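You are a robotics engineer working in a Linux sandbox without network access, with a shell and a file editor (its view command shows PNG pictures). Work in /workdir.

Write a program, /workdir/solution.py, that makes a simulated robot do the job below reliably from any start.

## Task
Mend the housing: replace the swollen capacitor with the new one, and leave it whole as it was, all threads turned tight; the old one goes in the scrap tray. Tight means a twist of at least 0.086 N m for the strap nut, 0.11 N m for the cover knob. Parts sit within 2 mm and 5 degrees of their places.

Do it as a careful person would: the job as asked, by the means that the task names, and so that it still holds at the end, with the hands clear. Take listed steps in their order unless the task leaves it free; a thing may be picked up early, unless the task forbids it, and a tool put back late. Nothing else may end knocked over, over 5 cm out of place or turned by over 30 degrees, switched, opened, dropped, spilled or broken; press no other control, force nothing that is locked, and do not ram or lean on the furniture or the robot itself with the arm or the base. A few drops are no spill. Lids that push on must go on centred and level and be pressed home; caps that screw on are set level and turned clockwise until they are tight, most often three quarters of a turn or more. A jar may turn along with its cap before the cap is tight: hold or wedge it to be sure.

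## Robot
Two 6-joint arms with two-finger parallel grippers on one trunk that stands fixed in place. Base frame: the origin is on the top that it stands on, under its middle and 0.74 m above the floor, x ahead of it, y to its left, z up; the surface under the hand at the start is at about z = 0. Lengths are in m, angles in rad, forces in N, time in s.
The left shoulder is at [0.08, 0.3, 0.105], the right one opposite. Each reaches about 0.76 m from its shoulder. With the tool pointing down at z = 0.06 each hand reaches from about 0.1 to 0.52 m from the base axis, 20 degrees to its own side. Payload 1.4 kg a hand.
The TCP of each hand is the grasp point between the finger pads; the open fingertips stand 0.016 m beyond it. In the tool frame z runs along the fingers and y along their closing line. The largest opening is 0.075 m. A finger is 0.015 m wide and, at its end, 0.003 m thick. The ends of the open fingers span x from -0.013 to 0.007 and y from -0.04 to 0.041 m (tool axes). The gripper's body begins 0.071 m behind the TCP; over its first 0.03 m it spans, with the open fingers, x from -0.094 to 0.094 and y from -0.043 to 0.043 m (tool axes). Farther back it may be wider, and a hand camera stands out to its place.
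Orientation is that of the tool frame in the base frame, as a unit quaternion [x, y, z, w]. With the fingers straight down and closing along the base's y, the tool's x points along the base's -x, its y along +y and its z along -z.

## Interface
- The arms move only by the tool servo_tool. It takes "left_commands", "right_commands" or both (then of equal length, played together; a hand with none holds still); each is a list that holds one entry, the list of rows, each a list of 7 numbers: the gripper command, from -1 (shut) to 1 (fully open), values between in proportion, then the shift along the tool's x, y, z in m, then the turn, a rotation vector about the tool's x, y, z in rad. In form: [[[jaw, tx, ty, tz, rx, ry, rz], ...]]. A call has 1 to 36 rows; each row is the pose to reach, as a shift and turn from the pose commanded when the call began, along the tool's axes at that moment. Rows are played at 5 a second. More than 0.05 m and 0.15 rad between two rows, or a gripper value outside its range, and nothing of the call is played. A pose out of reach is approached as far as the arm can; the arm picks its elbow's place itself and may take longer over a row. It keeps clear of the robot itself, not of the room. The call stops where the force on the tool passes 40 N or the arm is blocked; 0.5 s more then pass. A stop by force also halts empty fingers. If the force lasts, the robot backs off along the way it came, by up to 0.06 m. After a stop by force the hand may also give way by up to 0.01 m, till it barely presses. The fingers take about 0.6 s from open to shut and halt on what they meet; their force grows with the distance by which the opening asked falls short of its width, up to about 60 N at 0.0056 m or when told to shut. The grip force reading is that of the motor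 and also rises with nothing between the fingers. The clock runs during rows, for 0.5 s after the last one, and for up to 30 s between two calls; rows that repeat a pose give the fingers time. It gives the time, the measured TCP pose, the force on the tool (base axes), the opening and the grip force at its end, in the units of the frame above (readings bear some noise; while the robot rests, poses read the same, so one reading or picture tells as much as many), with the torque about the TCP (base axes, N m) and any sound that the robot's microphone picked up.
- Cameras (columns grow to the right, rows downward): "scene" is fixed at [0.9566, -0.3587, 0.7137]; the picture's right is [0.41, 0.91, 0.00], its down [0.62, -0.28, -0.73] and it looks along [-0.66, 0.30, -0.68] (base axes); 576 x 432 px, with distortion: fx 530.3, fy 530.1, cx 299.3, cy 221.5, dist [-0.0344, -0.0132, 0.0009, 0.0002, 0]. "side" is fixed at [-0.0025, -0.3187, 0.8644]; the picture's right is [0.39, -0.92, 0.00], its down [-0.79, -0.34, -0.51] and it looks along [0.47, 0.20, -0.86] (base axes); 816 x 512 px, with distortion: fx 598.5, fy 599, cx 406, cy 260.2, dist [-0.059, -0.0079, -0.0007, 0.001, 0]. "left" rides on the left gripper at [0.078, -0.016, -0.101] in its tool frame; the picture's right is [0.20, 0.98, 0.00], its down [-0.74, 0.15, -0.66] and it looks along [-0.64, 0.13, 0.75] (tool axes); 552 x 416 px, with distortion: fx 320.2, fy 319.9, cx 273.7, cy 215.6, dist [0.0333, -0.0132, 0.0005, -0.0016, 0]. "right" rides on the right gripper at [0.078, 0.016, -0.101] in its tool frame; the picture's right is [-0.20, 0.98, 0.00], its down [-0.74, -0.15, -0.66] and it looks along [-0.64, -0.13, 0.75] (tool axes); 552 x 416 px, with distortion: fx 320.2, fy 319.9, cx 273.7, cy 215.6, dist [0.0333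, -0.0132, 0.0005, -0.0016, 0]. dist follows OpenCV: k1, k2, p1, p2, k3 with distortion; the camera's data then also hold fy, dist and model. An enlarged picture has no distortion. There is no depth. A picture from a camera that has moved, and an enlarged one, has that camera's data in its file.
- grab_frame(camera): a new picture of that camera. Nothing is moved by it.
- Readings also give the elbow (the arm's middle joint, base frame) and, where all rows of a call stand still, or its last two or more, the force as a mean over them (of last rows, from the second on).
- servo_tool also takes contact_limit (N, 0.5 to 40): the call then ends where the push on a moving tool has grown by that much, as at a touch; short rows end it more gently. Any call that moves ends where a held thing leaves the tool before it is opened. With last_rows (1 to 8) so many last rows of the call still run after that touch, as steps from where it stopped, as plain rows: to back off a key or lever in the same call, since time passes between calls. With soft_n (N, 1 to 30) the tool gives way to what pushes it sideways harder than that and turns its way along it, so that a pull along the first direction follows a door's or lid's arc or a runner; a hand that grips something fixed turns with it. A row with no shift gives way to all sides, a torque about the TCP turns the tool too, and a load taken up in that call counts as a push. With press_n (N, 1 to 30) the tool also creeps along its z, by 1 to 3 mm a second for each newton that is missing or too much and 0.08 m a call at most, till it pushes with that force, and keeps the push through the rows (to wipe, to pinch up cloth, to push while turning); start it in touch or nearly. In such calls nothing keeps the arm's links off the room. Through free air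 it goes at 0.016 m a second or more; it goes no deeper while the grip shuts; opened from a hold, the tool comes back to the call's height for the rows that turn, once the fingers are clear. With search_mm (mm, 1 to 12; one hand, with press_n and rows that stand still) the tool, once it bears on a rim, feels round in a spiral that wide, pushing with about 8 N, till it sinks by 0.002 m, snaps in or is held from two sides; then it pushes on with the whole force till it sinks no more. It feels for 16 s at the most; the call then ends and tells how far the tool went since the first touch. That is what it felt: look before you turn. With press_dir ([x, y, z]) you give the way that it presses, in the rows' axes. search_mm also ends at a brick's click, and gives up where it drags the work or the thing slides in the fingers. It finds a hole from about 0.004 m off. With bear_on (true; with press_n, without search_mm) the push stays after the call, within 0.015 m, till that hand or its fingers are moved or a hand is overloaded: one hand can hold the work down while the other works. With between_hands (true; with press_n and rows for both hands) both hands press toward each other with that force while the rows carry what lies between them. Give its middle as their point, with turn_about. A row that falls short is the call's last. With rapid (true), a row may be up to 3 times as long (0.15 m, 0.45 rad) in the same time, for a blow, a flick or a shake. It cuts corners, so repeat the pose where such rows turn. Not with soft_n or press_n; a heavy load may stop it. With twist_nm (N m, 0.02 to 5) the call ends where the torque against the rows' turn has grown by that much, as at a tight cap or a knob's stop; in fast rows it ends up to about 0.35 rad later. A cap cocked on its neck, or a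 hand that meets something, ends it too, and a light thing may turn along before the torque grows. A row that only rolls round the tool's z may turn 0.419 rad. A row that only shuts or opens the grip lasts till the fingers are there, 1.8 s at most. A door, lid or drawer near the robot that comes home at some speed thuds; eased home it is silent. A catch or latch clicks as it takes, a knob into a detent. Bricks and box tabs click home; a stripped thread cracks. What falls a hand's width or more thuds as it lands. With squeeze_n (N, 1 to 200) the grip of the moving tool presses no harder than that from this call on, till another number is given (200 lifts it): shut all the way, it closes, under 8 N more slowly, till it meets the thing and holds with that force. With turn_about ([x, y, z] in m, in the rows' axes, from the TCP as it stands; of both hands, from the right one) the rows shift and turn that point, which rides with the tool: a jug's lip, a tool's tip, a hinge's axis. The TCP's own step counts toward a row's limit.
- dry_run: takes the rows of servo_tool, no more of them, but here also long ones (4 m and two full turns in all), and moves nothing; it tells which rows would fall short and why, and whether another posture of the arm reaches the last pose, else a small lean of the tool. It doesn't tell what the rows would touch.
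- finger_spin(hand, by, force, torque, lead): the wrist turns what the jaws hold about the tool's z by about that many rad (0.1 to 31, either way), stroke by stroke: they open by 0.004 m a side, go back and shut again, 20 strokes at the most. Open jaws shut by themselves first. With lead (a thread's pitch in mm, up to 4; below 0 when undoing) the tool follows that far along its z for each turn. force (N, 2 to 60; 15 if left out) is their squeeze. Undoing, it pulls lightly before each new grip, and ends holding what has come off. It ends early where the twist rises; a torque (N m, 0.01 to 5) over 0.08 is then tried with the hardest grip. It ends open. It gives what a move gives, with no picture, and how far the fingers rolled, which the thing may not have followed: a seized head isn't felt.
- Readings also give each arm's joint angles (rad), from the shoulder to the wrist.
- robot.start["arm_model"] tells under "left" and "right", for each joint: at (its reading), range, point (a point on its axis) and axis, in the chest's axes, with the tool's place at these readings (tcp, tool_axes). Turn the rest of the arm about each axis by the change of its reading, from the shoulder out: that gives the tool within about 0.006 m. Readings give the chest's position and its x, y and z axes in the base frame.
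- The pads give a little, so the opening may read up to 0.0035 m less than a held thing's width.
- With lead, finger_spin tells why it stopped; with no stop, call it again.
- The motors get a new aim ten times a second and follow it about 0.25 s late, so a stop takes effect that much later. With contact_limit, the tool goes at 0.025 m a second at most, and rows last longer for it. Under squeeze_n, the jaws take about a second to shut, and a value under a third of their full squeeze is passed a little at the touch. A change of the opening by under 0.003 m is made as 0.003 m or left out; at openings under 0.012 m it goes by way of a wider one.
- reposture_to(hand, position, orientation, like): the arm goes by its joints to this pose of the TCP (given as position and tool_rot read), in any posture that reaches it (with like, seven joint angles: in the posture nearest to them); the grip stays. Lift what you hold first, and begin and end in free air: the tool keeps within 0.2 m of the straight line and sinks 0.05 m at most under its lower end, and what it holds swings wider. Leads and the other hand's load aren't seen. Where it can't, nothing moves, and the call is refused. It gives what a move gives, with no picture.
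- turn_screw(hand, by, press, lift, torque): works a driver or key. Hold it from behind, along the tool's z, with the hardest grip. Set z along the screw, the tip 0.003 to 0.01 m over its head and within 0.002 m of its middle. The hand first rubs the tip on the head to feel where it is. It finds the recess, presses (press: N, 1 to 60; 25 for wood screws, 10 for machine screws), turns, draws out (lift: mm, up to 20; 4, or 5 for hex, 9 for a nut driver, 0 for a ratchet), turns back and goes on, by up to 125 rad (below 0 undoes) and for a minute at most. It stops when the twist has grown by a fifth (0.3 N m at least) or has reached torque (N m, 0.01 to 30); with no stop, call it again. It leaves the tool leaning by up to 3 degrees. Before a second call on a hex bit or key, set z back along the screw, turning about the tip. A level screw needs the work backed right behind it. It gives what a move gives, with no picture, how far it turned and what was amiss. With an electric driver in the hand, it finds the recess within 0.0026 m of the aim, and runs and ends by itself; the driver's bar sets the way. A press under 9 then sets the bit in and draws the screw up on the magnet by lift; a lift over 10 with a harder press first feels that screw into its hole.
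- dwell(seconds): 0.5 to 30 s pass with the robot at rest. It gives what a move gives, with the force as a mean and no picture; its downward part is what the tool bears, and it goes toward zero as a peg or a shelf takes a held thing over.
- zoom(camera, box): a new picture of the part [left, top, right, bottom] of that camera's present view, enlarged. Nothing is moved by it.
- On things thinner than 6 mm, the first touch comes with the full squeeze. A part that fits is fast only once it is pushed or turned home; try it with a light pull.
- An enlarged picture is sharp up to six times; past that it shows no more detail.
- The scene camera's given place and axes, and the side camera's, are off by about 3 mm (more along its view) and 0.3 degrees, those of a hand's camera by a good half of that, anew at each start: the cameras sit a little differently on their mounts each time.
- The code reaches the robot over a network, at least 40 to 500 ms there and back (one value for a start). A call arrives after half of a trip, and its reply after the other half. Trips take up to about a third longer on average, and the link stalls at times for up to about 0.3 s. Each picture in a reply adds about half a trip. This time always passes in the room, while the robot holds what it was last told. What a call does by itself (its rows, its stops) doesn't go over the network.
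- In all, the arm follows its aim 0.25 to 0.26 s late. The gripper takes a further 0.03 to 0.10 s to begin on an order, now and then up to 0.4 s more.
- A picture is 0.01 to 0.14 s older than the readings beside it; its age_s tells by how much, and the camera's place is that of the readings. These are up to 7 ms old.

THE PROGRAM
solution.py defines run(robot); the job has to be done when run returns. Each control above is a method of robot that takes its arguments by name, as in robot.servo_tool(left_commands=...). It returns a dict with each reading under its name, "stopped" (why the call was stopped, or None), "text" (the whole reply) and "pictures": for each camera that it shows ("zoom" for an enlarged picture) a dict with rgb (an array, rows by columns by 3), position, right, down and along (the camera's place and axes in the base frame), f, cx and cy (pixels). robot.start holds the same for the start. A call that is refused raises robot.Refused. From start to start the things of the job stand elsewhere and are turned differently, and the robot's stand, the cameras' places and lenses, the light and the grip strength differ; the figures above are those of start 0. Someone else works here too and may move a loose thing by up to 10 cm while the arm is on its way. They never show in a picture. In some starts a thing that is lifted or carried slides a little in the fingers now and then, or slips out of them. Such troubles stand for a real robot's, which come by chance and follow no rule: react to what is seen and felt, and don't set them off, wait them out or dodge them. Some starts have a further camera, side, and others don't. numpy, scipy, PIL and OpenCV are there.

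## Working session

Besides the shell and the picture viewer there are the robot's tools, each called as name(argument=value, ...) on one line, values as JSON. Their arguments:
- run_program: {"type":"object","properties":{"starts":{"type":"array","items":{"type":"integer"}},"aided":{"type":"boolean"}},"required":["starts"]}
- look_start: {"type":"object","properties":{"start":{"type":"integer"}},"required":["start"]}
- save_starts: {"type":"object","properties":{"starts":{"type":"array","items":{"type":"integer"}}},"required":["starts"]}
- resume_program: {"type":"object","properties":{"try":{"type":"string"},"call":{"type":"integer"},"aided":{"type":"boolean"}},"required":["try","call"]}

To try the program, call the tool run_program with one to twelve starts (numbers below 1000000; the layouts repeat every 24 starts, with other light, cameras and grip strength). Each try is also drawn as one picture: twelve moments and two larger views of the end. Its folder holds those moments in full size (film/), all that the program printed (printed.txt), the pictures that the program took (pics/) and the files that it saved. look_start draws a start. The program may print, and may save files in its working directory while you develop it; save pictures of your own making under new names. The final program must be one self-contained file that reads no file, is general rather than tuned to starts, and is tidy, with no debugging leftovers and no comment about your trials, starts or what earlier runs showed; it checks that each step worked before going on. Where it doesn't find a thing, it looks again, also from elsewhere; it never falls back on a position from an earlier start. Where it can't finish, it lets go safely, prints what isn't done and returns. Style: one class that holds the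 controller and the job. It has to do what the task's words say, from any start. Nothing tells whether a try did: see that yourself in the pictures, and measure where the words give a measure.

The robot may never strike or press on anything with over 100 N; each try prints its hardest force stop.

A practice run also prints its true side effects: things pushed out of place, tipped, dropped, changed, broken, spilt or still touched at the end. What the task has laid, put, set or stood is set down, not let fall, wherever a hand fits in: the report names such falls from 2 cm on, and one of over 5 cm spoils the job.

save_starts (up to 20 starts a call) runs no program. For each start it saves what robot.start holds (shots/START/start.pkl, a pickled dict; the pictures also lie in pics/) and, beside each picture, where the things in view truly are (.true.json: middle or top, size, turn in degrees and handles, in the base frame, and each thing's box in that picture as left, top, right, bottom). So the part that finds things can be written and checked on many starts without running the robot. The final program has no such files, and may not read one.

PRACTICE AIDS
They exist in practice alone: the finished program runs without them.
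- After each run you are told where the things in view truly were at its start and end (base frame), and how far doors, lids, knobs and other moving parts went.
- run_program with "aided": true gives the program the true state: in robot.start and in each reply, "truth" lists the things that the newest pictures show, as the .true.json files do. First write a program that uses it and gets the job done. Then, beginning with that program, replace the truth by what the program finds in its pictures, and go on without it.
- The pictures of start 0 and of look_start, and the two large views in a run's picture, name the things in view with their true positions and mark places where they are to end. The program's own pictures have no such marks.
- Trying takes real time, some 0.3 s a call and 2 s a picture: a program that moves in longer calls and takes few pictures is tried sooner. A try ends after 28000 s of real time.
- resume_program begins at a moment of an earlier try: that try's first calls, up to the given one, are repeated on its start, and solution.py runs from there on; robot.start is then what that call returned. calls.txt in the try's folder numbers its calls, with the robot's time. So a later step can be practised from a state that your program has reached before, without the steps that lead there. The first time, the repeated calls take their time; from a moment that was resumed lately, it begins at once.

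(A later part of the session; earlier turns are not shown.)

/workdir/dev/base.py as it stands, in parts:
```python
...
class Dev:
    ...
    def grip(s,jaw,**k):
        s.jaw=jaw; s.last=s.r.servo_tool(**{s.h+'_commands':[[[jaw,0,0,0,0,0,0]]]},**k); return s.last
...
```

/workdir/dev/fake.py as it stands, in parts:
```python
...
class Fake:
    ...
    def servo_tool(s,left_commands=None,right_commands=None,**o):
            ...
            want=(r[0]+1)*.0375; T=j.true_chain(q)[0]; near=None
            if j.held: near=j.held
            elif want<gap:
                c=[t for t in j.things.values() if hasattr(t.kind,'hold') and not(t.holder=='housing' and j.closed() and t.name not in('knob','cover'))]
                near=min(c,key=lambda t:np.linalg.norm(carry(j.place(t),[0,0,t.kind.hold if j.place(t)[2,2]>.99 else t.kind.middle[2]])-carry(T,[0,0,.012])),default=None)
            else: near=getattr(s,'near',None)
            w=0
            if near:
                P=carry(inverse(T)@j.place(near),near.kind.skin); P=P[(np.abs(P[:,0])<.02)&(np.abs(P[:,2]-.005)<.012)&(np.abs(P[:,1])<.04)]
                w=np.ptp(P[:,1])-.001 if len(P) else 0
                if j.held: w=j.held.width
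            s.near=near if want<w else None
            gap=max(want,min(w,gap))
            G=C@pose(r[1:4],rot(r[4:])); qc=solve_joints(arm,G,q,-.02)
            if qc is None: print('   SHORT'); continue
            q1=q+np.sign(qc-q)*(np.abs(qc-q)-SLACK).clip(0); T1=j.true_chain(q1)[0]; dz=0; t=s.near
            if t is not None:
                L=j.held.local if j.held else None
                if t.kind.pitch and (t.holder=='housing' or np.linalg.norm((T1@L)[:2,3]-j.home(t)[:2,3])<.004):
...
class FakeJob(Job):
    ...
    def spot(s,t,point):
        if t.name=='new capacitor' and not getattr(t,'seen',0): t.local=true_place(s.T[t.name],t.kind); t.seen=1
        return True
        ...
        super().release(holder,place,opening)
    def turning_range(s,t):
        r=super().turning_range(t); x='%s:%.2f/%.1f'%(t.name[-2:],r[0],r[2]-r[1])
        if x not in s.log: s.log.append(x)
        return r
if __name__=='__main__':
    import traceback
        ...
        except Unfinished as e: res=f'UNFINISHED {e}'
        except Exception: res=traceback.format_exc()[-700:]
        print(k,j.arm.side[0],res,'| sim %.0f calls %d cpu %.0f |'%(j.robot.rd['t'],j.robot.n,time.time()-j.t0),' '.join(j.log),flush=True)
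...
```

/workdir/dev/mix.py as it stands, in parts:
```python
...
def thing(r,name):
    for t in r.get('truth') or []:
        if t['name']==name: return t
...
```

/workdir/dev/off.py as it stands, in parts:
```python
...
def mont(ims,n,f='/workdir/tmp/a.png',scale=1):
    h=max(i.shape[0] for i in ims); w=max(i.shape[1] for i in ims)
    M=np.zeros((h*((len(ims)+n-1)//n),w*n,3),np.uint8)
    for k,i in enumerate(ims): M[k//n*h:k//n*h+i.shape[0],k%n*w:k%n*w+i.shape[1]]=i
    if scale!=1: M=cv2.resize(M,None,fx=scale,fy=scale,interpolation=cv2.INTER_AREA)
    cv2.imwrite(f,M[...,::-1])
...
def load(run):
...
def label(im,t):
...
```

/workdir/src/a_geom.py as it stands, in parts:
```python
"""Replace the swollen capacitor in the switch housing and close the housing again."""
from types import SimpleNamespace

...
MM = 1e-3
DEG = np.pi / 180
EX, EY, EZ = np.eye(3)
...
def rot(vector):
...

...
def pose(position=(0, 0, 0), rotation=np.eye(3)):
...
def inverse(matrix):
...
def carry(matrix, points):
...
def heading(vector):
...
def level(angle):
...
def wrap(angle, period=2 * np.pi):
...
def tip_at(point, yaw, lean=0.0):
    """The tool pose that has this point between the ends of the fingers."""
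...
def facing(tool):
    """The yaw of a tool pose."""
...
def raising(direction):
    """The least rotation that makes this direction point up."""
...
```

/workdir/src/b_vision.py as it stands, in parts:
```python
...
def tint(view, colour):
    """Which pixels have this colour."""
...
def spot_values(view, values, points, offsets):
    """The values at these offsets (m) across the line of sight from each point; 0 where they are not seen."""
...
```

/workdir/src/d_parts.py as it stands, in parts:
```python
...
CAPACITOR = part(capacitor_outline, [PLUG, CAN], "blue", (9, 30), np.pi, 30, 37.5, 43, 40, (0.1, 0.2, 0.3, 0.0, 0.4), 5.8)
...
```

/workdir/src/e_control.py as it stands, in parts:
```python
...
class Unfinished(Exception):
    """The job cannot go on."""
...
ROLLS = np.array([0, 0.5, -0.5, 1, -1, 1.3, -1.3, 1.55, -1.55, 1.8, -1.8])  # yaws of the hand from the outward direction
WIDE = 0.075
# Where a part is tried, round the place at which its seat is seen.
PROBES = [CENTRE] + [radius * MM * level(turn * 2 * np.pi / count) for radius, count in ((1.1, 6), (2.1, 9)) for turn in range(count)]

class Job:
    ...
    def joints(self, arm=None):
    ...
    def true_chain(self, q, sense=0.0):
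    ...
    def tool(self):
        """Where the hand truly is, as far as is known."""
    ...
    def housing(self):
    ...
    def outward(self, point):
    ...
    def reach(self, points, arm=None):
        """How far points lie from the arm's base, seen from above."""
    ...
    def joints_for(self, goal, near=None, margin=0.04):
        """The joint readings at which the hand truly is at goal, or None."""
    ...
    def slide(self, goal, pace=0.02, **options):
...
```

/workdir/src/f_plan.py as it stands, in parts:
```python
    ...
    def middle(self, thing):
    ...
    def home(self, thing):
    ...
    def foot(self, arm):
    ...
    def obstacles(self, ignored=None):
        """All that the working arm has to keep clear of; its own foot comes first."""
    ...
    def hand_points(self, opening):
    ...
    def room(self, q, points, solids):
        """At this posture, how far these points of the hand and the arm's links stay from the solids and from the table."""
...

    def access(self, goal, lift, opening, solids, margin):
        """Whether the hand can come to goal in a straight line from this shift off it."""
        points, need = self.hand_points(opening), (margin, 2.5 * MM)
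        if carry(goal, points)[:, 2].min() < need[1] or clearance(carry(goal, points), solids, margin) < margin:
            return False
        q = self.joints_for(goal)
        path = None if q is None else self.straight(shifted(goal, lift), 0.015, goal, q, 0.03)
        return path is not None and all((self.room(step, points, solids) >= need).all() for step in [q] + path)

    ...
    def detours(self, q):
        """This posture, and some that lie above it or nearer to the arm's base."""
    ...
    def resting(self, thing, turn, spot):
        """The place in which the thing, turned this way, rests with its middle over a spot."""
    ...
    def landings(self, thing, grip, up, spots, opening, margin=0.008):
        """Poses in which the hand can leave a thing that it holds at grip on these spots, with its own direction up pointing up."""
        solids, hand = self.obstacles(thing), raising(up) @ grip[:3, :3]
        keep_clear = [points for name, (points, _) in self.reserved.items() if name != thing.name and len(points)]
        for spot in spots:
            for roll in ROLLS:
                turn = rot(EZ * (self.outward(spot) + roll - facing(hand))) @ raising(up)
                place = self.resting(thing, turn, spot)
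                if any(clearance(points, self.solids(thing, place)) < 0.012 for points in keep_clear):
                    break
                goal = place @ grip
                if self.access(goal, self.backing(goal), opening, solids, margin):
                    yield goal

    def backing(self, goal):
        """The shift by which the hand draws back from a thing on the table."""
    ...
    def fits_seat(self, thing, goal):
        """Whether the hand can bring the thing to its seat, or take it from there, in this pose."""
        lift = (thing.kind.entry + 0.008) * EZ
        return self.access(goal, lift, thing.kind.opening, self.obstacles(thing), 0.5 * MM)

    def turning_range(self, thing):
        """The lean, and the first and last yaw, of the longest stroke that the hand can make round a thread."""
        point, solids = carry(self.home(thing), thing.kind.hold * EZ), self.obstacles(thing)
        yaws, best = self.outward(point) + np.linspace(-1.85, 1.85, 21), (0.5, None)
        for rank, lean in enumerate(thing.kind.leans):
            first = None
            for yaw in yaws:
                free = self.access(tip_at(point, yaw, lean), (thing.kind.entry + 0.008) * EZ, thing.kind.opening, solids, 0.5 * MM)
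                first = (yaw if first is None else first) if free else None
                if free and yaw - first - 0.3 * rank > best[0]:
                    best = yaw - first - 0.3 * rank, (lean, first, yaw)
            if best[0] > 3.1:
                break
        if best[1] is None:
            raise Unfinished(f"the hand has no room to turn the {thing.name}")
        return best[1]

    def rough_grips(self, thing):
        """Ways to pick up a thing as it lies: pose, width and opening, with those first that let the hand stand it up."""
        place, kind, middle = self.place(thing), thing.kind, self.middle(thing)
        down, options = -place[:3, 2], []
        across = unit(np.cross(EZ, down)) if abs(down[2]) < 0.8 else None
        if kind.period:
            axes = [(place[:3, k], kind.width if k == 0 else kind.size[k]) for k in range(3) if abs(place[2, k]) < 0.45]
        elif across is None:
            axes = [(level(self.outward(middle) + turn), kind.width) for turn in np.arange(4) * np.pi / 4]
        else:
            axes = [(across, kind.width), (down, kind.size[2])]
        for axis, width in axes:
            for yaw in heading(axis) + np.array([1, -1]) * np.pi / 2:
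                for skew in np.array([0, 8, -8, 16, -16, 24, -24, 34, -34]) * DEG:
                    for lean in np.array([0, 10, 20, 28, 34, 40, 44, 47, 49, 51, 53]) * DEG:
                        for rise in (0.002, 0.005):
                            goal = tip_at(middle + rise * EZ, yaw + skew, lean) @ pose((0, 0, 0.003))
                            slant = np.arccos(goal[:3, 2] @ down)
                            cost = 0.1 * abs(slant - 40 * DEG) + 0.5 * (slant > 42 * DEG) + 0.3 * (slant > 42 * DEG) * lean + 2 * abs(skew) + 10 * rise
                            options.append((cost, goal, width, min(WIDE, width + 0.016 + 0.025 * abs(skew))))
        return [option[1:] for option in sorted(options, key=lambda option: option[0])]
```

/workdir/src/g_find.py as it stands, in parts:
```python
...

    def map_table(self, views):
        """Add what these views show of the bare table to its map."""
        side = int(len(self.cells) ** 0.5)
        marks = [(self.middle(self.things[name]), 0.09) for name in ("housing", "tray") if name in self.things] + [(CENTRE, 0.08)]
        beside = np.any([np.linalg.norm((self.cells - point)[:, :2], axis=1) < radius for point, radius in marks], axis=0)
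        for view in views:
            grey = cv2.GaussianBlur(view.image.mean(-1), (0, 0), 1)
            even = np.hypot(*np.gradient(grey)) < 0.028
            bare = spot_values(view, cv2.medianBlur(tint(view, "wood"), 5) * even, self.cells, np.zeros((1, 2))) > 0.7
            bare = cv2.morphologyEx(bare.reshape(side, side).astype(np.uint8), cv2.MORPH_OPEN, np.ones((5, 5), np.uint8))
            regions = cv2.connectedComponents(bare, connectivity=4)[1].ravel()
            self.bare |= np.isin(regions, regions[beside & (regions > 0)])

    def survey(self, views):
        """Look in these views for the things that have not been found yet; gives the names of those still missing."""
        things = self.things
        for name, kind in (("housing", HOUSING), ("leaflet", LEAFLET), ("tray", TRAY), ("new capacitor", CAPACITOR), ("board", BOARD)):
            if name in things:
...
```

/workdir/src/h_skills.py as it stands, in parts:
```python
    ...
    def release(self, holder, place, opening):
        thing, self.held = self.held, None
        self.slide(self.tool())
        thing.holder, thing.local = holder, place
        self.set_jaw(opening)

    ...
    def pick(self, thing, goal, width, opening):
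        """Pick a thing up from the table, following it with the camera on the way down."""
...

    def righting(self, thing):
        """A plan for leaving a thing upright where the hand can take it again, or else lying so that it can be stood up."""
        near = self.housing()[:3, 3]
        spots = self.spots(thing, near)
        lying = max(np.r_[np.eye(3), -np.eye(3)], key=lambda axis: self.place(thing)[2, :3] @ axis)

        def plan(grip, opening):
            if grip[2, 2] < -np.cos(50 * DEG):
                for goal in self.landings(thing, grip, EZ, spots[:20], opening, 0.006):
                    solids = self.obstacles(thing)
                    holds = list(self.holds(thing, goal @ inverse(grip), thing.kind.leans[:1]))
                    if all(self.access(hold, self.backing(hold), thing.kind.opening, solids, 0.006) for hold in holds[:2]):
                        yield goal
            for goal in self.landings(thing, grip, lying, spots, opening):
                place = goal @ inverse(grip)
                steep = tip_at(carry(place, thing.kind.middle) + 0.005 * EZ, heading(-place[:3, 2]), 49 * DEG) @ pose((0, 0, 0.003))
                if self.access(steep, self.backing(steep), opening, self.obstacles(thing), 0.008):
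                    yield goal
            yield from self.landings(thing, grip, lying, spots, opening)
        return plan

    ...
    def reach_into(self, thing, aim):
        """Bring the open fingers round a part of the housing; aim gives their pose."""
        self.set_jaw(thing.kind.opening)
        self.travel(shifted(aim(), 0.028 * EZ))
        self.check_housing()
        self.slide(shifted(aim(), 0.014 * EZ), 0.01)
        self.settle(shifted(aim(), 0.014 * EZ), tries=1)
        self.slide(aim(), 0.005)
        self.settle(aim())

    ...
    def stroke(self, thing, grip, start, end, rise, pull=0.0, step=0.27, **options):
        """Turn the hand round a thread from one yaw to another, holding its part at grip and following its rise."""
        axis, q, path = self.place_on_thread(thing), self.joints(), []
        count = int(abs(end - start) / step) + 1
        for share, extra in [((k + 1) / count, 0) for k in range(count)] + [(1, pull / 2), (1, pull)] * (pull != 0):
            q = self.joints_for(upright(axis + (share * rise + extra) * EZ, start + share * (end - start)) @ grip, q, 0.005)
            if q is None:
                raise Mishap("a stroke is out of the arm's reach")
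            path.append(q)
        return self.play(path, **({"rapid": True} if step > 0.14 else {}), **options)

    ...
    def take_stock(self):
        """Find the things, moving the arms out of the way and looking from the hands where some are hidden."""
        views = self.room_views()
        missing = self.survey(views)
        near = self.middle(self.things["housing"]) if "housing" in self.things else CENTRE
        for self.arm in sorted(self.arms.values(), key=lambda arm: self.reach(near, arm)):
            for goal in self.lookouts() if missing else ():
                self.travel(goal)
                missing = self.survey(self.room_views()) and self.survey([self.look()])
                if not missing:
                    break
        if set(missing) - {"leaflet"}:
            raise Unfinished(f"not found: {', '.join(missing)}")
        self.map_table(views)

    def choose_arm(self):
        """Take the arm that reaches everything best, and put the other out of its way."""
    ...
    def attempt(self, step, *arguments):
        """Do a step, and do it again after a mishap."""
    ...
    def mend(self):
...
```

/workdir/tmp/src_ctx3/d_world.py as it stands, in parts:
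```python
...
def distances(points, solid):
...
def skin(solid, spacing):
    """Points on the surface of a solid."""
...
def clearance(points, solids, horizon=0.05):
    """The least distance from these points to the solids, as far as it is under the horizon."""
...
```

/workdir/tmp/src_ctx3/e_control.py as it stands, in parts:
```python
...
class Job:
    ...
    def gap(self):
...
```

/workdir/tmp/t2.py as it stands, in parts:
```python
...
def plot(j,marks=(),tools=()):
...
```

View /workdir/tmp/a.png

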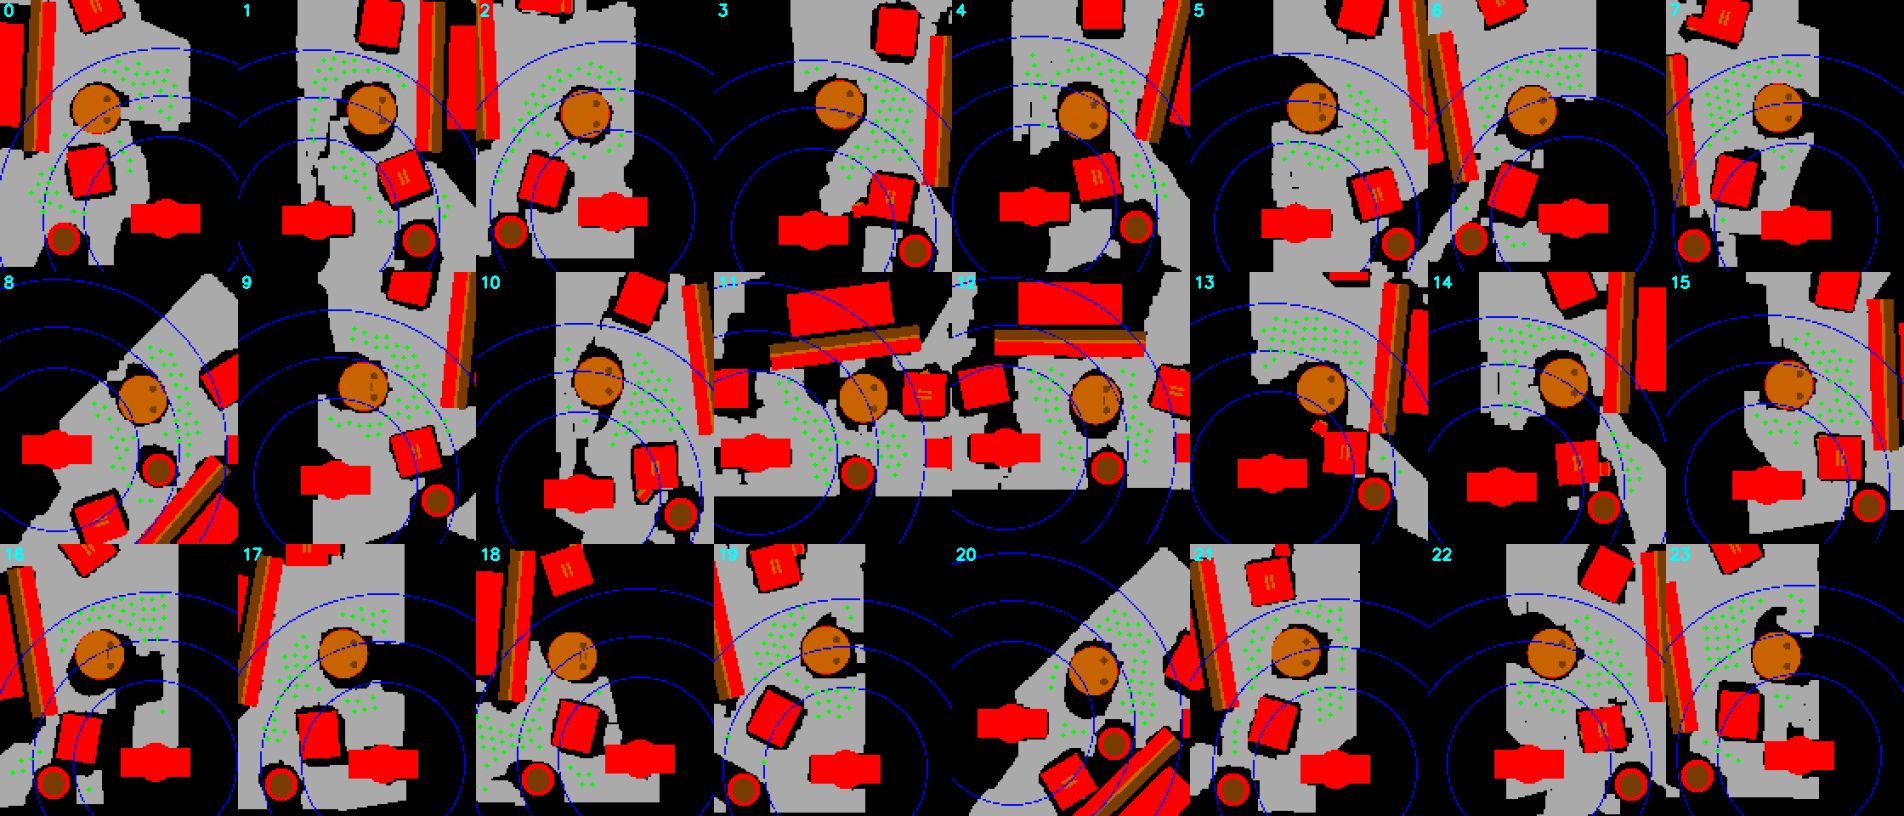

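```bash
cd /workdir; cat > tmp/t4.py <<'E'
exec(open('tmp/t2.py').read())
j=FakeJob(1); j.take_stock(); j.choose_arm(); new=j.things['new capacitor']; j.spot(new,0)
P=j.hand_points(.054)
for lean in (40,44,47,49,51,53,56,60):
    for rise in (.002,.005):
        g=tip_at(np.array([0,0,.01+rise]),0,lean*DEG)@pose((0,0,.003)); Q=carry(g,P); i=Q[:,2].argmin()
        # standing
        pl=pose(np.array([0,0,.01])-rot(EY*-np.pi/2)@CAPACITOR.middle,rot(EY*-np.pi/2)); grip=inverse(pl)@g; Q2=carry(grip,P); i2=Q2[:,2].argmin()
        print(lean,rise,'lying min z %.1f'%(Q[i,2]*1000),P[i]*1000,'| standing %.1f'%(Q2[i2,2]*1000),P[i2]*1000, grip[:3,2])
# reachability of the two poses
for name,lean,z in(('pick',49,.015),('land',-41,.02)):
  for r in (.2,.25,.3,.35,.4,.45,.5,.55):
    p=j.arm.points[0]*(1,1,0)+r*EX+z*EZ
    print(name,r,[round(a,1) for a in np.arange(-2.4,2.41,.2) if j.joints_for(tip_at(p,a,lean*DEG)) is not None])
E
export OMP_NUM_THREADS=1; timeout 500 python3 tmp/t4.py | sed 's/np.float64//g'
```

```text
40 0.002 lying min z 2.2 [  7.  -27.   15.9] | standing -17.1 [-96.  27. -50.] [-0.77  0.   -0.64]
40 0.005 lying min z 5.2 [  7.  -27.   15.9] | standing -17.1 [-96.  27. -50.] [-0.77  0.   -0.64]
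44 0.002 lying min z 2.2 [  7.  -27.   15.9] | standing -9.6 [-96.  27. -50.] [-0.72  0.   -0.69]
44 0.005 lying min z 5.2 [  7.  -27.   15.9] | standing -9.6 [-96.  27. -50.] [-0.72  0.   -0.69]
47 0.002 lying min z 2.2 [  7.  -27.   15.9] | standing -3.8 [-96.  27. -50.] [-0.68  0.   -0.73]
47 0.005 lying min z 5.2 [  7.  -27.   15.9] | standing -3.8 [-96.  27. -50.] [-0.68  0.   -0.73]
49 0.002 lying min z 2.2 [  7.  -27.   15.9] | standing 0.0 [-96.  27. -50.] [-0.66  0.   -0.75]
49 0.005 lying min z 5.2 [  7.  -27.   15.9] | standing 0.0 [-96.  27. -50.] [-0.66  0.   -0.75]
51 0.002 lying min z 2.2 [  7.  -29.5  15.9] | standing 3.9 [-96.  27. -50.] [-0.63  0.   -0.78]
51 0.005 lying min z 5.2 [  7.  -29.5  15.9] | standing 3.9 [-96.  27. -50.] [-0.63  0.   -0.78]
53 0.002 lying min z 0.4 [ 105.28   -8.87 -111.46] | standing 7.8 [-96.  27. -50.] [-0.6  0.  -0.8]
53 0.005 lying min z 3.4 [ 105.28   -8.87 -111.46] | standing 7.8 [-96.  27. -50.] [-0.6  0.  -0.8]
56 0.002 lying min z -7.9 [ 105.28   -8.87 -111.46] | standing 9.4 [ -6.  -27.   15.9] [-0.56  0.   -0.83]
56 0.005 lying min z -4.9 [ 105.28   -8.87 -111.46] | standing 9.4 [ -6.  -27.   15.9] [-0.56  0.   -0.83]
60 0.002 lying min z -18.9 [ 105.28   -8.87 -111.46] | standing 9.5 [ -6.  -27.   15.9] [-0.5   0.   -0.87]
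60 0.005 lying min z -15.9 [ 105.28   -8.87 -111.46] | standing 9.5 [ -6.  -27.   15.9] [-0.5   0.   -0.87]
pick 0.2 [(-1.2), (-1.0), (-0.8), (-0.6), (-0.4), (-0.2), (0.0), (0.2), (0.4), (0.6), (0.8), (1.0), (1.2)]
pick 0.25 [(-1.4), (-1.2), (-1.0), (-0.8), (-0.6), (-0.4), (-0.2), (0.0), (0.2), (0.4), (0.6), (0.8), (1.0), (1.2), (1.4)]
pick 0.3 [(-1.4), (-1.2), (-1.0), (-0.8), (-0.6), (-0.4), (-0.2), (0.0), (0.2), (0.4), (0.6), (0.8), (1.0), (1.2), (1.4)]
pick 0.35 [(-1.4), (-1.2), (-1.0), (-0.8), (-0.6), (-0.4), (-0.2), (0.0), (0.2), (0.4), (0.6), (0.8), (1.0), (1.2), (1.4)]
pick 0.4 [(-1.6), (-1.4), (-1.2), (-1.0), (-0.8), (-0.6), (-0.4), (-0.2), (0.0), (0.2), (0.4), (0.6), (0.8), (1.0), (1.2), (1.4), (1.6)]
pick 0.45 [(-1.4), (-1.2), (-1.0), (-0.8), (-0.6), (-0.4), (-0.2), (0.0), (0.2), (0.4), (0.6), (0.8), (1.0), (1.2), (1.4)]
pick 0.5 [(-1.4), (-1.2), (-1.0), (-0.8), (-0.6), (-0.4), (-0.2), (0.0), (0.2), (0.4), (0.6), (0.8), (1.0), (1.2), (1.4)]
pick 0.55 [(-1.2), (-1.0), (-0.8), (-0.6), (-0.4), (-0.2), (0.0), (0.2), (0.4), (0.6), (0.8), (1.0), (1.2)]
land 0.2 [(-2.4), (-2.2), (-2.0), (-1.8), (-1.6), (-1.4), (-1.2), (-1.0), (-0.8), (-0.6), (-0.4), (0.4), (0.6), (0.8), (1.0), (1.2), (1.4), (1.6), (1.8), (2.0), (2.2), (2.4)]
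land 0.25 [(-2.4), (-2.2), (-2.0), (-1.8), (-1.6), (-1.4), (-1.2), (-1.0), (-0.8), (0.8), (1.0), (1.2), (1.4), (1.6), (1.8), (2.0), (2.2), (2.4)]
land 0.3 [(-2.4), (-2.2), (-2.0), (-1.8), (-1.6), (-1.4), (-1.2), (1.2), (1.4), (1.6), (1.8), (2.0), (2.2), (2.4)]
land 0.35 [(-2.2), (-2.0), (-1.8), (-1.6), (-1.4), (1.4), (1.6), (1.8), (2.0), (2.2)]
land 0.4 [(-2.2), (-2.0), (-1.8), (-1.6), (-1.4), (1.4), (1.6), (1.8), (2.0), (2.2)]
land 0.45 [(-2.2), (-2.0), (-1.8), (-1.6), (1.6), (1.8), (2.0), (2.2)]
land 0.5 [(-2.2), (-2.0), (-1.8), (1.8), (2.0), (2.2)]
land 0.55 [(-2.0), (2.0)]
```

```bash
cd /workdir; cat > tmp/ed.py <<'E'
def sub(f,a,b,n=1):
    f='/workdir/src/'+[x for x in __import__('os').listdir('/workdir/src') if x.startswith(f)][0] if '/' not in f else f
    s=open(f).read(); assert s.count(a)>=1,(f,a); assert n==0 or s.count(a)==1,('many',f,a); open(f,'w').write(s.replace(a,b))
def redef(f,name,text):
    """replace a method or function"""
    import re
    f='/workdir/src/'+[x for x in __import__('os').listdir('/workdir/src') if x.startswith(f)][0]
    s=open(f).read(); m=re.search(r'^( *)def %s\(.*?(?=^\1(?:def |# ---)|^[^ \n]|\Z)'%name,s[0:],re.S|re.M) if 0 else None
    L=s.split('\n'); i=[k for k,l in enumerate(L) if l.lstrip().startswith('def %s('%name) and len(l)-len(l.lstrip())<=4]; assert len(i)==1,(name,i); i=i[0]; ind=len(L[i])-len(L[i].lstrip()); k=i+1
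    while k<len(L) and (not L[k].strip() or len(L[k])-len(L[k].lstrip())>ind): k+=1
    while not L[k-1].strip(): k-=1
    new=text.strip('\n').split('\n') if text.strip() else []
    if not new:
        while k<len(L)-1 and not L[k].strip(): k+=1
    open(f,'w').write('\n'.join(L[:i]+new+L[k:]))
E
python3 - <<'E'
exec(open('tmp/ed.py').read())
sub('f',"            for roll in ROLLS:\n                turn","            for roll in np.r_[ROLLS, 2.05, -2.05]:\n                turn")
redef('f','rough_grips','''
    def rough_grips(self, thing):
        """Ways to pick up a thing as it lies: pose, width and opening, with those first that let the hand stand it up."""
        place, kind = self.place(thing), thing.kind
        point, down, options = carry(place, (kind.middle + kind.hold * EZ) / 2), -place[:3, 2], []
        if kind.period:
            axes = [(place[:3, k], kind.width if k == 0 else kind.size[k]) for k in range(3) if abs(place[2, k]) < 0.45]
        elif abs(down[2]) > 0.8:
            axes = [(level(self.outward(point) + turn), kind.width) for turn in np.arange(4) * np.pi / 4]
        else:
            axes = [(np.cross(EZ, down), kind.width), (down, kind.size[2])]
        skews, leans = np.array([0, 8, -8, 16, -16, 24, -24, 34, -34]) * DEG, np.array([0, 10, 20, 28, 34, 40, 45, 49, 51, 53]) * DEG
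        for (axis, width), side, skew, lean, rise in product(axes, (1, -1), skews, leans, (0.003, 0.006)):
            centre = self.middle(thing) if abs(axis @ down) > 0.8 else point
            goal = tip_at(centre + rise * EZ, heading(axis) + side * np.pi / 2 + skew, lean) @ pose((0, 0, 0.003))
            slant = np.arccos(goal[:3, 2] @ down)
            cost = (abs(slant - 39 * DEG) if slant < 42 * DEG else 0.5 + 0.3 * lean) + 2 * abs(skew) + 10 * rise
            options.append((cost, goal, width, min(WIDE, width + 0.016 + 0.025 * abs(skew))))
        return [option[1:] for option in sorted(options, key=lambda option: option[0])]
''')
sub('a',"from types import","from itertools import product\nfrom types import")
redef('h','righting','''
    def righting(self, thing):
        """A plan for leaving a thing upright where the hand can take it again, or else lying so that it can be stood up."""
        spots, solids, kind = self.spots(thing, self.housing()[:3, 3]), self.obstacles(thing), thing.kind
        lying = max(np.r_[np.eye(3), -np.eye(3)], key=lambda axis: self.place(thing)[2, :3] @ axis)

        def plan(grip, opening):
            for goal in self.landings(thing, grip, EZ, spots, opening, 0.006) if grip[2, 2] < -np.cos(50 * DEG) else ():
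                holds = islice(self.holds(thing, goal @ inverse(grip), (0.2,)), 2)
                if all(self.access(hold, self.backing(hold), kind.opening, solids, 0.006) for hold in holds):
                    yield goal
            for goal in self.landings(thing, grip, lying, spots, opening):
                place = goal @ inverse(grip)
                steep = tip_at(carry(place, kind.middle) + 0.008 * EZ, heading(-place[:3, 2]), 51 * DEG)
                if abs(wrap(facing(steep) - self.outward(steep[:3, 3]))) < 1.1 and self.access(steep, self.backing(steep), opening, solids, 0.012):
                    yield goal
            yield from self.landings(thing, grip, lying, spots, opening)
        return plan
''')
sub('a',"import product","import islice, product")
sub('g','''            self.bare |= np.isin(regions, regions[beside & (regions > 0)])
''','''            self.bare |= np.isin(regions, regions[beside & (regions > 0)])
        known = np.argwhere((self.bare | beside & (np.linalg.norm(self.cells, axis=1) > 0.1) & self.covered()).reshape(side, side))
''') if 0 else None
redef('g','map_table','''
    def map_table(self, views):
        """Map the table's top: the convex outline of the even wood that these views show joined to the things on it."""
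        side = int(len(self.cells) ** 0.5)
        marks = np.array([self.middle(self.things[name])[:2] for name in ("housing", "tray")] + [(0, 0)])
        nearest = np.linalg.norm(self.cells[:, None, :2] - marks, axis=2).min(1)
        top = self.bare | (nearest < 0.04)
        for view in views:
            grey = cv2.GaussianBlur(view.image.mean(-1), (0, 0), 1)
            even = np.hypot(*np.gradient(grey)) < 0.028
            wood = spot_values(view, cv2.medianBlur(tint(view, "wood"), 5) * even, self.cells, np.zeros((1, 2))) > 0.7
            wood = cv2.morphologyEx(wood.reshape(side, side).astype(np.uint8), cv2.MORPH_OPEN, np.ones((7, 7), np.uint8))
            regions = cv2.connectedComponents(wood, connectivity=4)[1].ravel()
            top |= np.isin(regions, regions[(nearest < 0.1) & (regions > 0)])
        hull = cv2.convexHull(cv2.findNonZero(top.reshape(side, side).astype(np.uint8)))
        self.bare = cv2.fillConvexPoly(np.zeros((side, side), np.uint8), hull, 1).ravel() > 0
''')
E
cat > tmp/t3.py <<'E'
exec(open('tmp/t2.py').read()); ims=[]
for k in range(int(sys.argv[1]),int(sys.argv[2])):
    j=FakeJob(k); j.take_stock(); n=int(len(j.cells)**.5); im=np.dstack([j.bare.reshape(n,n)*200]*3).astype(np.uint8)
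    for so in j.obstacles()+j.foot(j.arms['left']): im[(distances(j.cells+.005*EZ,so)<0.002).reshape(n,n)]=(255,0,0)
    ims.append(label(im[::-1,::-1],k))
pickle.dump(ims,open('tmp/i%s.pkl'%sys.argv[1],'wb'))
E
export OMP_NUM_THREADS=1; (python3 tmp/t3.py 0 24 & python3 tmp/t3.py 24 48; wait); python3 - <<'E'
exec(open('dev/off.py').read())
a,b=[pickle.load(open('tmp/i%d.pkl'%k,'rb')) for k in(0,24)]
mont(a[:12]+b[:12]+a[12:]+b[12:],12,scale=.55)
E
```

```text
(no output)
```

View /workdir/tmp/a.png

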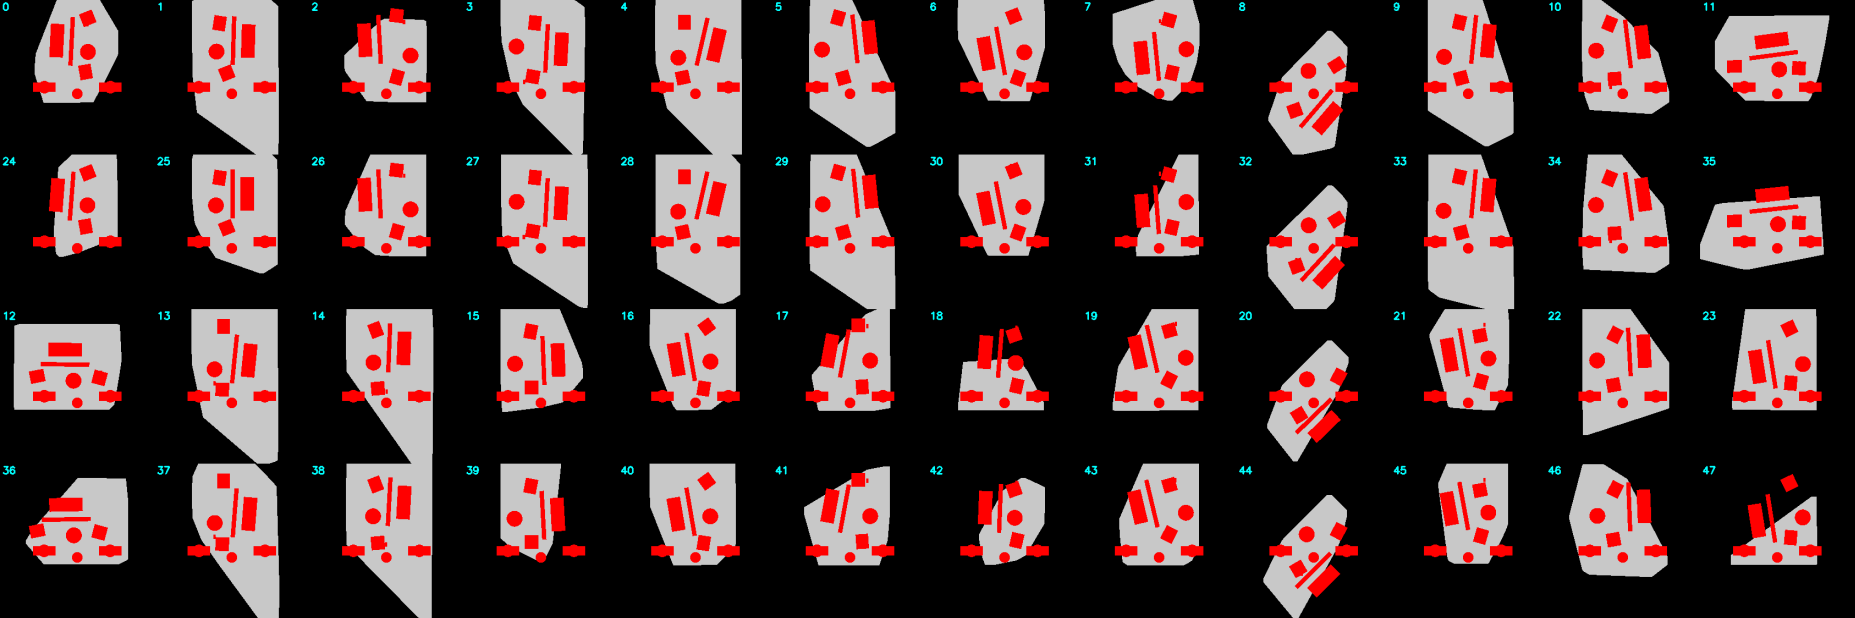

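```bash
cd /workdir; python3 - <<'E'
exec(open('tmp/ed.py').read())
sub('g','''[self.middle(self.things[name])[:2] for name in ("housing", "tray")] + [(0, 0)]''','''[self.middle(thing)[:2] for thing in self.things.values()] + [(0, 0)]''')
E
cat > tmp/f.sh <<'E'
export OMP_NUM_THREADS=1; cd /workdir; a=(); b=(); i=0
for k in "$@"; do if ((i%2)); then b+=($k); else a+=($k); fi; ((i++)); done
(timeout 560 python3 dev/fake.py "${a[@]}" | uniq | cut -c1-700 > tmp/fa.txt & timeout 560 python3 dev/fake.py "${b[@]}" | uniq | cut -c1-700 > tmp/fb.txt; wait); cat tmp/fa.txt tmp/fb.txt
E
bash tmp/f.sh 0 1 2 3
```

```text
Trying again: there is no clear way for the arm.
0 r UNFINISHED there is no clear way for the arm | sim 53 calls 25 cpu 9 | new>(285,-195)r248 ob:0.22/3.7
Trying again: there is no place to leave the new capacitor.
2 r UNFINISHED there is no place to leave the new capacitor | sim 33 calls 15 cpu 11 | 
1 l Traceback (most recent call last):
  File "/workdir/dev/fake.py", line 92, in <module>
    try: j.mend(); res='OK'
         ~~~~~~^^
  File "<string>", line 1110, in mend
  File "<string>", line 1077, in attempt
  File "<string>", line 863, in take_off
  File "<string>", line 848, in unscrew
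  File "<string>", line 826, in stroke
TypeError: can't multiply sequence by non-int of type 'numpy.bool'
 | sim 75 calls 36 cpu 12 | new>(259,141)r255L90 new>(260,160)r244 ob:0.22/3.7
Trying again: there is no clear way for the arm.
3 l UNFINISHED there is no clear way for the arm | sim 71 calls 37 cpu 15 | new>(301,228)r252L90 new>(295,245)r241 ob:0.22/3.7
```

```bash
cd /workdir; python3 - <<'E'
exec(open('tmp/ed.py').read())
sub('h',"[(1, pull / 2), (1, pull)] * (pull != 0)","([(1, pull / 2), (1, pull)] if pull else [])")
sub('/workdir/dev/fake.py',"if __name__=='__main__':","""    def attempt(s,step,*a):
        import traceback
        def f(*a):
            try: return step(*a)
            except Mishap as e: print('  at',step.__name__,*[x.name for x in a],'>'.join(f.name for f in traceback.extract_tb(e.__traceback__)[1:]),e); raise Unfinished('mishap')
        return super().attempt(f,*a)
if __name__=='__main__':""")
E
cat > tmp/t4.py <<'E'
exec(open('tmp/t2.py').read())
class J(FakeJob):
    def route(s,end):
        r=super().route(end)
        if r is None:
            solids,points=s.obstacles(),s.hand_points(s.gap())
            if s.held: points=np.vstack([points,carry(s.held.local,s.held.kind.skin)])
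            for q0 in (s.joints(),end):
                for q in s.detours(q0): print(q,s.true_chain(q)[0][:3,3]*1000,s.room(q,points,solids)*1000)
                print()
        return r
j=J(int(sys.argv[1]))
try: j.mend()
except Unfinished as e: print(e)
mont([plot(j,j.spots(j.things['new capacitor'],j.housing()[:3,3]))],1,scale=2)
E
export OMP_NUM_THREADS=1; python3 tmp/t4.py 0
```

```text
  at take_off knob take_off>unscrew>reach_into>travel there is no clear way for the arm
mishap
```

```bash
cd /workdir; python3 - <<'E'
exec(open('tmp/ed.py').read())
sub('e',"WIDE = 0.075\n","WIDE = 0.075\nHOVER = 0.024  # the height over a part of the housing at which the hand arrives and leaves\n")
sub('h',"0.028 * EZ","HOVER * EZ",0)
sub('f',"""        lift = (thing.kind.entry + 0.008) * EZ
        return self.access(goal, lift, thing""","""        return self.access(goal, max(thing.kind.entry + 0.008, HOVER) * EZ, thing""")
sub('f',"self.access(tip_at(point, yaw, lean), (thing.kind.entry + 0.008) * EZ, thing.kind.opening, solids, 0.5 * MM)","self.fits_seat(thing, tip_at(point, yaw, lean))")
sub('f',"point, solids = carry(self.home(thing), thing.kind.hold * EZ), self.obstacles(thing)","point = carry(self.home(thing), thing.kind.hold * EZ)")
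E
bash tmp/f.sh 0 1 2 3
```

```text
0 r in park
  File "<string>", line 721, in set_down
  File "/workdir/dev/fake.py", line 83, in release
    super().release(holder,place,opening)
    ~~~~~~~~~~~~~~~^^^^^^^^^^^^^^^^^^^^^^
  File "<string>", line 670, in release
  File "<string>", line 233, in slide
  File "<string>", line 213, in play
  File "<string>", line 179, in command
  File "/workdir/dev/fake.py", line 34, in servo_tool
    if t.kind.pitch and (t.holder=='housing' or np.linalg.norm((T1@L)[:2,3]-j.home(t)[:2,3])<.004):
                                                                ~~^~
ValueError: matmul: Input operand 1 does not have enough dimensions (has 0, gufunc core with signature (n?,k),(k,m?)->(n?,m?) requires 1)
 | sim 166 calls 64 cpu 11 | new>(285,-195)r248 ob:0.22/3.3 kno>(265,-155)r251
  at stand_up new capacitor stand_up>set_down there is no place to leave the new capacitor
2 r UNFINISHED mishap | sim 33 calls 15 cpu 8 | 
1 l in park
  File "<string>", line 721, in set_down
  File "/workdir/dev/fake.py", line 83, in release
    super().release(holder,place,opening)
    ~~~~~~~~~~~~~~~^^^^^^^^^^^^^^^^^^^^^^
  File "<string>", line 670, in release
  File "<string>", line 233, in slide
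  File "<string>", line 213, in play
  File "<string>", line 179, in command
  File "/workdir/dev/fake.py", line 34, in servo_tool
    if t.kind.pitch and (t.holder=='housing' or np.linalg.norm((T1@L)[:2,3]-j.home(t)[:2,3])<.004):
                                                                ~~^~
ValueError: matmul: Input operand 1 does not have enough dimensions (has 0, gufunc core with signature (n?,k),(k,m?)->(n?,m?) requires 1)
 | sim 183 calls 73 cpu 14 | new>(259,141)r255L90 new>(260,160)r244 ob:0.22/3.7 kno>(420,260)r362
3 l in park
  File "<string>", line 721, in set_down
  File "/workdir/dev/fake.py", line 83, in release
    super().release(holder,place,opening)
    ~~~~~~~~~~~~~~~^^^^^^^^^^^^^^^^^^^^^^
  File "<string>", line 670, in release
  File "<string>", line 233, in slide
  File "<string>", line 213, in play
  File "<string>", line 179, in command
  File "/workdir/dev/fake.py", line 34, in servo_tool
    if t.kind.pitch and (t.holder=='housing' or np.linalg.norm((T1@L)[:2,3]-j.home(t)[:2,3])<.004):
                                                                ~~^~
ValueError: matmul: Input operand 1 does not have enough dimensions (has 0, gufunc core with signature (n?,k),(k,m?)->(n?,m?) requires 1)
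 | sim 187 calls 76 cpu 17 | new>(301,228)r252L90 new>(295,245)r241 ob:0.22/3.3 kno>(335,285)r275
```

```bash
cd /workdir; python3 - <<'E'
exec(open('tmp/ed.py').read())
sub('h',"""        thing, self.held = self.held, None
        self.slide(self.tool())
        thing.holder, thing.local = holder, place
""","""        self.slide(self.tool())
        self.held.holder, self.held.local, self.held = holder, place, None
""")
sub('/workdir/dev/fake.py',"res=traceback.format_exc()[-700:]","res=' '.join(f.name for f in traceback.extract_tb(sys.exc_info()[2]))+' '+traceback.format_exc()[-200:]")
sub('/workdir/dev/fake.py',"    def turning_range","""    def pick(s,t,goal,w,o):
        if t.local[2,2]<.99: s.log.append('[pick r%.0f lean %.0f roll %.0f slant %.0f open %.0f]'%(s.reach(goal[:3,3])*1000,np.arccos(-goal[2,2])/DEG,wrap(facing(goal)-s.outward(goal[:3,3]))/DEG,np.arccos(-goal[:3,2]@t.local[:3,2])/DEG,o*1000))
        super().pick(t,goal,w,o)
    def turning_range""")
E
bash tmp/f.sh 0 1 2 3
```

```text
  at take_off cover take_off>lift_off>grasp the fingers missed the cover
0 r UNFINISHED mishap | sim 181 calls 73 cpu 10 | [pick r607 lean 51 roll 30 slant 39 open 54] new>(285,-195)r248 ob:0.22/3.3 kno>(265,-155)r251
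  at stand_up new capacitor stand_up>set_down there is no place to leave the new capacitor
2 r UNFINISHED mishap | sim 33 calls 15 cpu 8 | [pick r617 lean 40 roll -21 slant 108 open 53]
  at take_off cover take_off>lift_off>grasp the fingers missed the cover
1 l UNFINISHED mishap | sim 198 calls 82 cpu 14 | [pick r241 lean 0 roll -90 slant 90 open 54] new>(259,141)r255L90 [pick r238 lean 51 roll -60 slant 39 open 54] new>(260,160)r244 ob:0.22/3.7 kno>(420,260)r362
  at take_off cover take_off>lift_off>grasp the fingers missed the cover
3 l UNFINISHED mishap | sim 205 calls 87 cpu 16 | [pick r148 lean 0 roll 79 slant 90 open 54] new>(301,228)r252L90 [pick r235 lean 51 roll -60 slant 39 open 54] new>(295,245)r241 ob:0.22/3.3 kno>(335,285)r275
```

```bash
cd /workdir; python3 - <<'E'
exec(open('tmp/ed.py').read())
sub('f',"def access(self, goal, lift, opening, solids, margin):","def access(self, goal, lift, opening, solids, margin, floor=2.5 * MM):")
sub('f',"(margin, 2.5 * MM)","(margin, floor)")
sub('f',"if self.access(goal, self.backing(goal), opening, solids, margin):\n                    yield goal","if self.access(goal, self.backing(goal), opening, solids, margin, 0):\n                    yield goal")
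sub('/workdir/dev/fake.py',"(np.abs(P[:,0])<.02)&(np.abs(P[:,2]-.005)<.012)","(np.abs(P[:,0])<.009)&(np.abs(P[:,2]-.008)<.007)")
sub('/workdir/dev/fake.py',"P=carry(inverse(T)@j.place(near),near.kind.skin);","P=carry(inverse(T)@j.place(near),np.vstack([skin(x,.003) for x in near.kind.solids[-1:]]));")
E
bash tmp/f.sh 0 1 2 3
```

```text
  at take_off nut 1 take_off>unscrew the fingers missed the nut 1
0 r UNFINISHED mishap | sim 316 calls 120 cpu 14 | [pick r607 lean 51 roll 30 slant 39 open 54] new>(285,-195)r248 ob:0.22/3.3 kno>(265,-155)r251 cov>(405,-270)r346  1:0.22/3.7
  at stand_up new capacitor stand_up>set_down there is no place to leave the new capacitor
2 r UNFINISHED mishap | sim 33 calls 15 cpu 9 | [pick r617 lean 40 roll -21 slant 108 open 53]
  at take_off nut 1 take_off>unscrew the fingers missed the nut 1
1 l UNFINISHED mishap | sim 332 calls 128 cpu 18 | [pick r241 lean 0 roll -90 slant 90 open 54] new>(259,141)r255L90 [pick r238 lean 51 roll -60 slant 39 open 54] new>(260,160)r244 ob:0.22/3.7 kno>(420,260)r362 cov>(300,275)r241  1:0.22/3.7
  at take_off nut 1 take_off>unscrew the fingers missed the nut 1
3 l UNFINISHED mishap | sim 340 calls 134 cpu 19 | [pick r148 lean 0 roll 79 slant 90 open 54] new>(301,228)r252L90 [pick r235 lean 51 roll -60 slant 39 open 54] new>(295,245)r241 ob:0.22/3.3 kno>(335,285)r275 cov>(330,80)r348  1:0.22/3.7
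```

```bash
cd /workdir; python3 - <<'E'
exec(open('tmp/ed.py').read())
sub('/workdir/dev/fake.py',"                if j.held: w=j.held.width","                if j.place(near)[2,2]>.99 and np.linalg.norm(carry(j.place(near),near.kind.hold*EZ)-carry(T,[0,0,.012]))<.012: w=near.kind.width-.001\n                if j.held: w=j.held.width")
E
cat > tmp/t4.py <<'E'
exec(open('tmp/t2.py').read())
j=FakeJob(int(sys.argv[1]))
try: j.mend()
except Unfinished as e: print(e)
t=j.held; grip=inverse(t.local); print(grip, j.place(t)); spots=j.spots(t,j.housing()[:3,3])
hand=raising(EY)@grip[:3,:3]
for roll in (0,.5,-.5):
    spot=spots[0]; turn=rot(EZ*(j.outward(spot)+roll-facing(hand)))@raising(EY); place=j.resting(t,turn,spot); goal=place@grip
    print(goal,carry(goal,j.hand_points(.049))[:,2].min(),clearance(carry(goal,j.hand_points(.049)),j.obstacles(t)),j.joints_for(goal))
E
export OMP_NUM_THREADS=1; python3 tmp/t4.py 2; bash tmp/f.sh 0 1
```

```text
  at stand_up new capacitor stand_up>set_down there is no place to leave the new capacitor
mishap
[[-0.77 -0.    0.64 -0.01]
 [-0.59 -0.41 -0.7   0.01]
 [ 0.26 -0.91  0.31  0.01]
 [ 0.    0.    0.    1.  ]] [[ 0.99 -0.06 -0.13  0.66]
 [-0.14 -0.4  -0.9  -0.14]
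 [-0.    0.91 -0.41  0.06]
 [ 0.    0.    0.    1.  ]]
[[-0.78  0.04  0.63  0.41]
 [-0.23  0.91 -0.34 -0.31]
 [-0.59 -0.41 -0.7   0.02]
 [ 0.    0.    0.    1.  ]] -0.004976225958665419 -0.026994333472006436 [ 0.2   0.07  2.35  0.04  2.05 -0.08]
[[-0.57 -0.4   0.71  0.41]
 [-0.57  0.82  0.   -0.31]
 [-0.59 -0.41 -0.7   0.02]
 [ 0.    0.    0.    1.  ]] -0.004976225958665419 -0.01578146510425217 [ 0.05 -0.06  2.51 -0.12  1.6  -0.58]
[[-0.79  0.47  0.39  0.42]
 [ 0.17  0.78 -0.6  -0.31]
 [-0.59 -0.41 -0.7   0.02]
 [ 0.    0.    0.    1.  ]] -0.004976225958665419 -0.029307082886560455 [0.25 0.29 2.02 0.5  2.32 0.52]
0 r UNFINISHED the hand cannot get at the old capacitor | sim 475 calls 186 cpu 15 | [pick r607 lean 51 roll 30 slant 39 open 54] new>(285,-195)r248 ob:0.22/3.3 kno>(295,-30)r358 cov>(405,-270)r346  1:0.22/3.7 nut>(290,-145)r277  2:0.22/3.7 nut>(340,-195)r299 str>(285,-270)r227
  at scrap old capacitor scrap>locate>travel there is no clear way for the arm
1 l UNFINISHED mishap | sim 507 calls 200 cpu 19 | [pick r241 lean 0 roll -90 slant 90 open 54] new>(259,141)r255L90 [pick r238 lean 51 roll -60 slant 39 open 54] new>(260,160)r244 ob:0.22/3.7 kno>(420,260)r362 cov>(300,275)r241  1:0.22/3.7 nut>(420,225)r368  2:0.22/3.7 nut>(280,95)r301 str>(485,215)r434
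```

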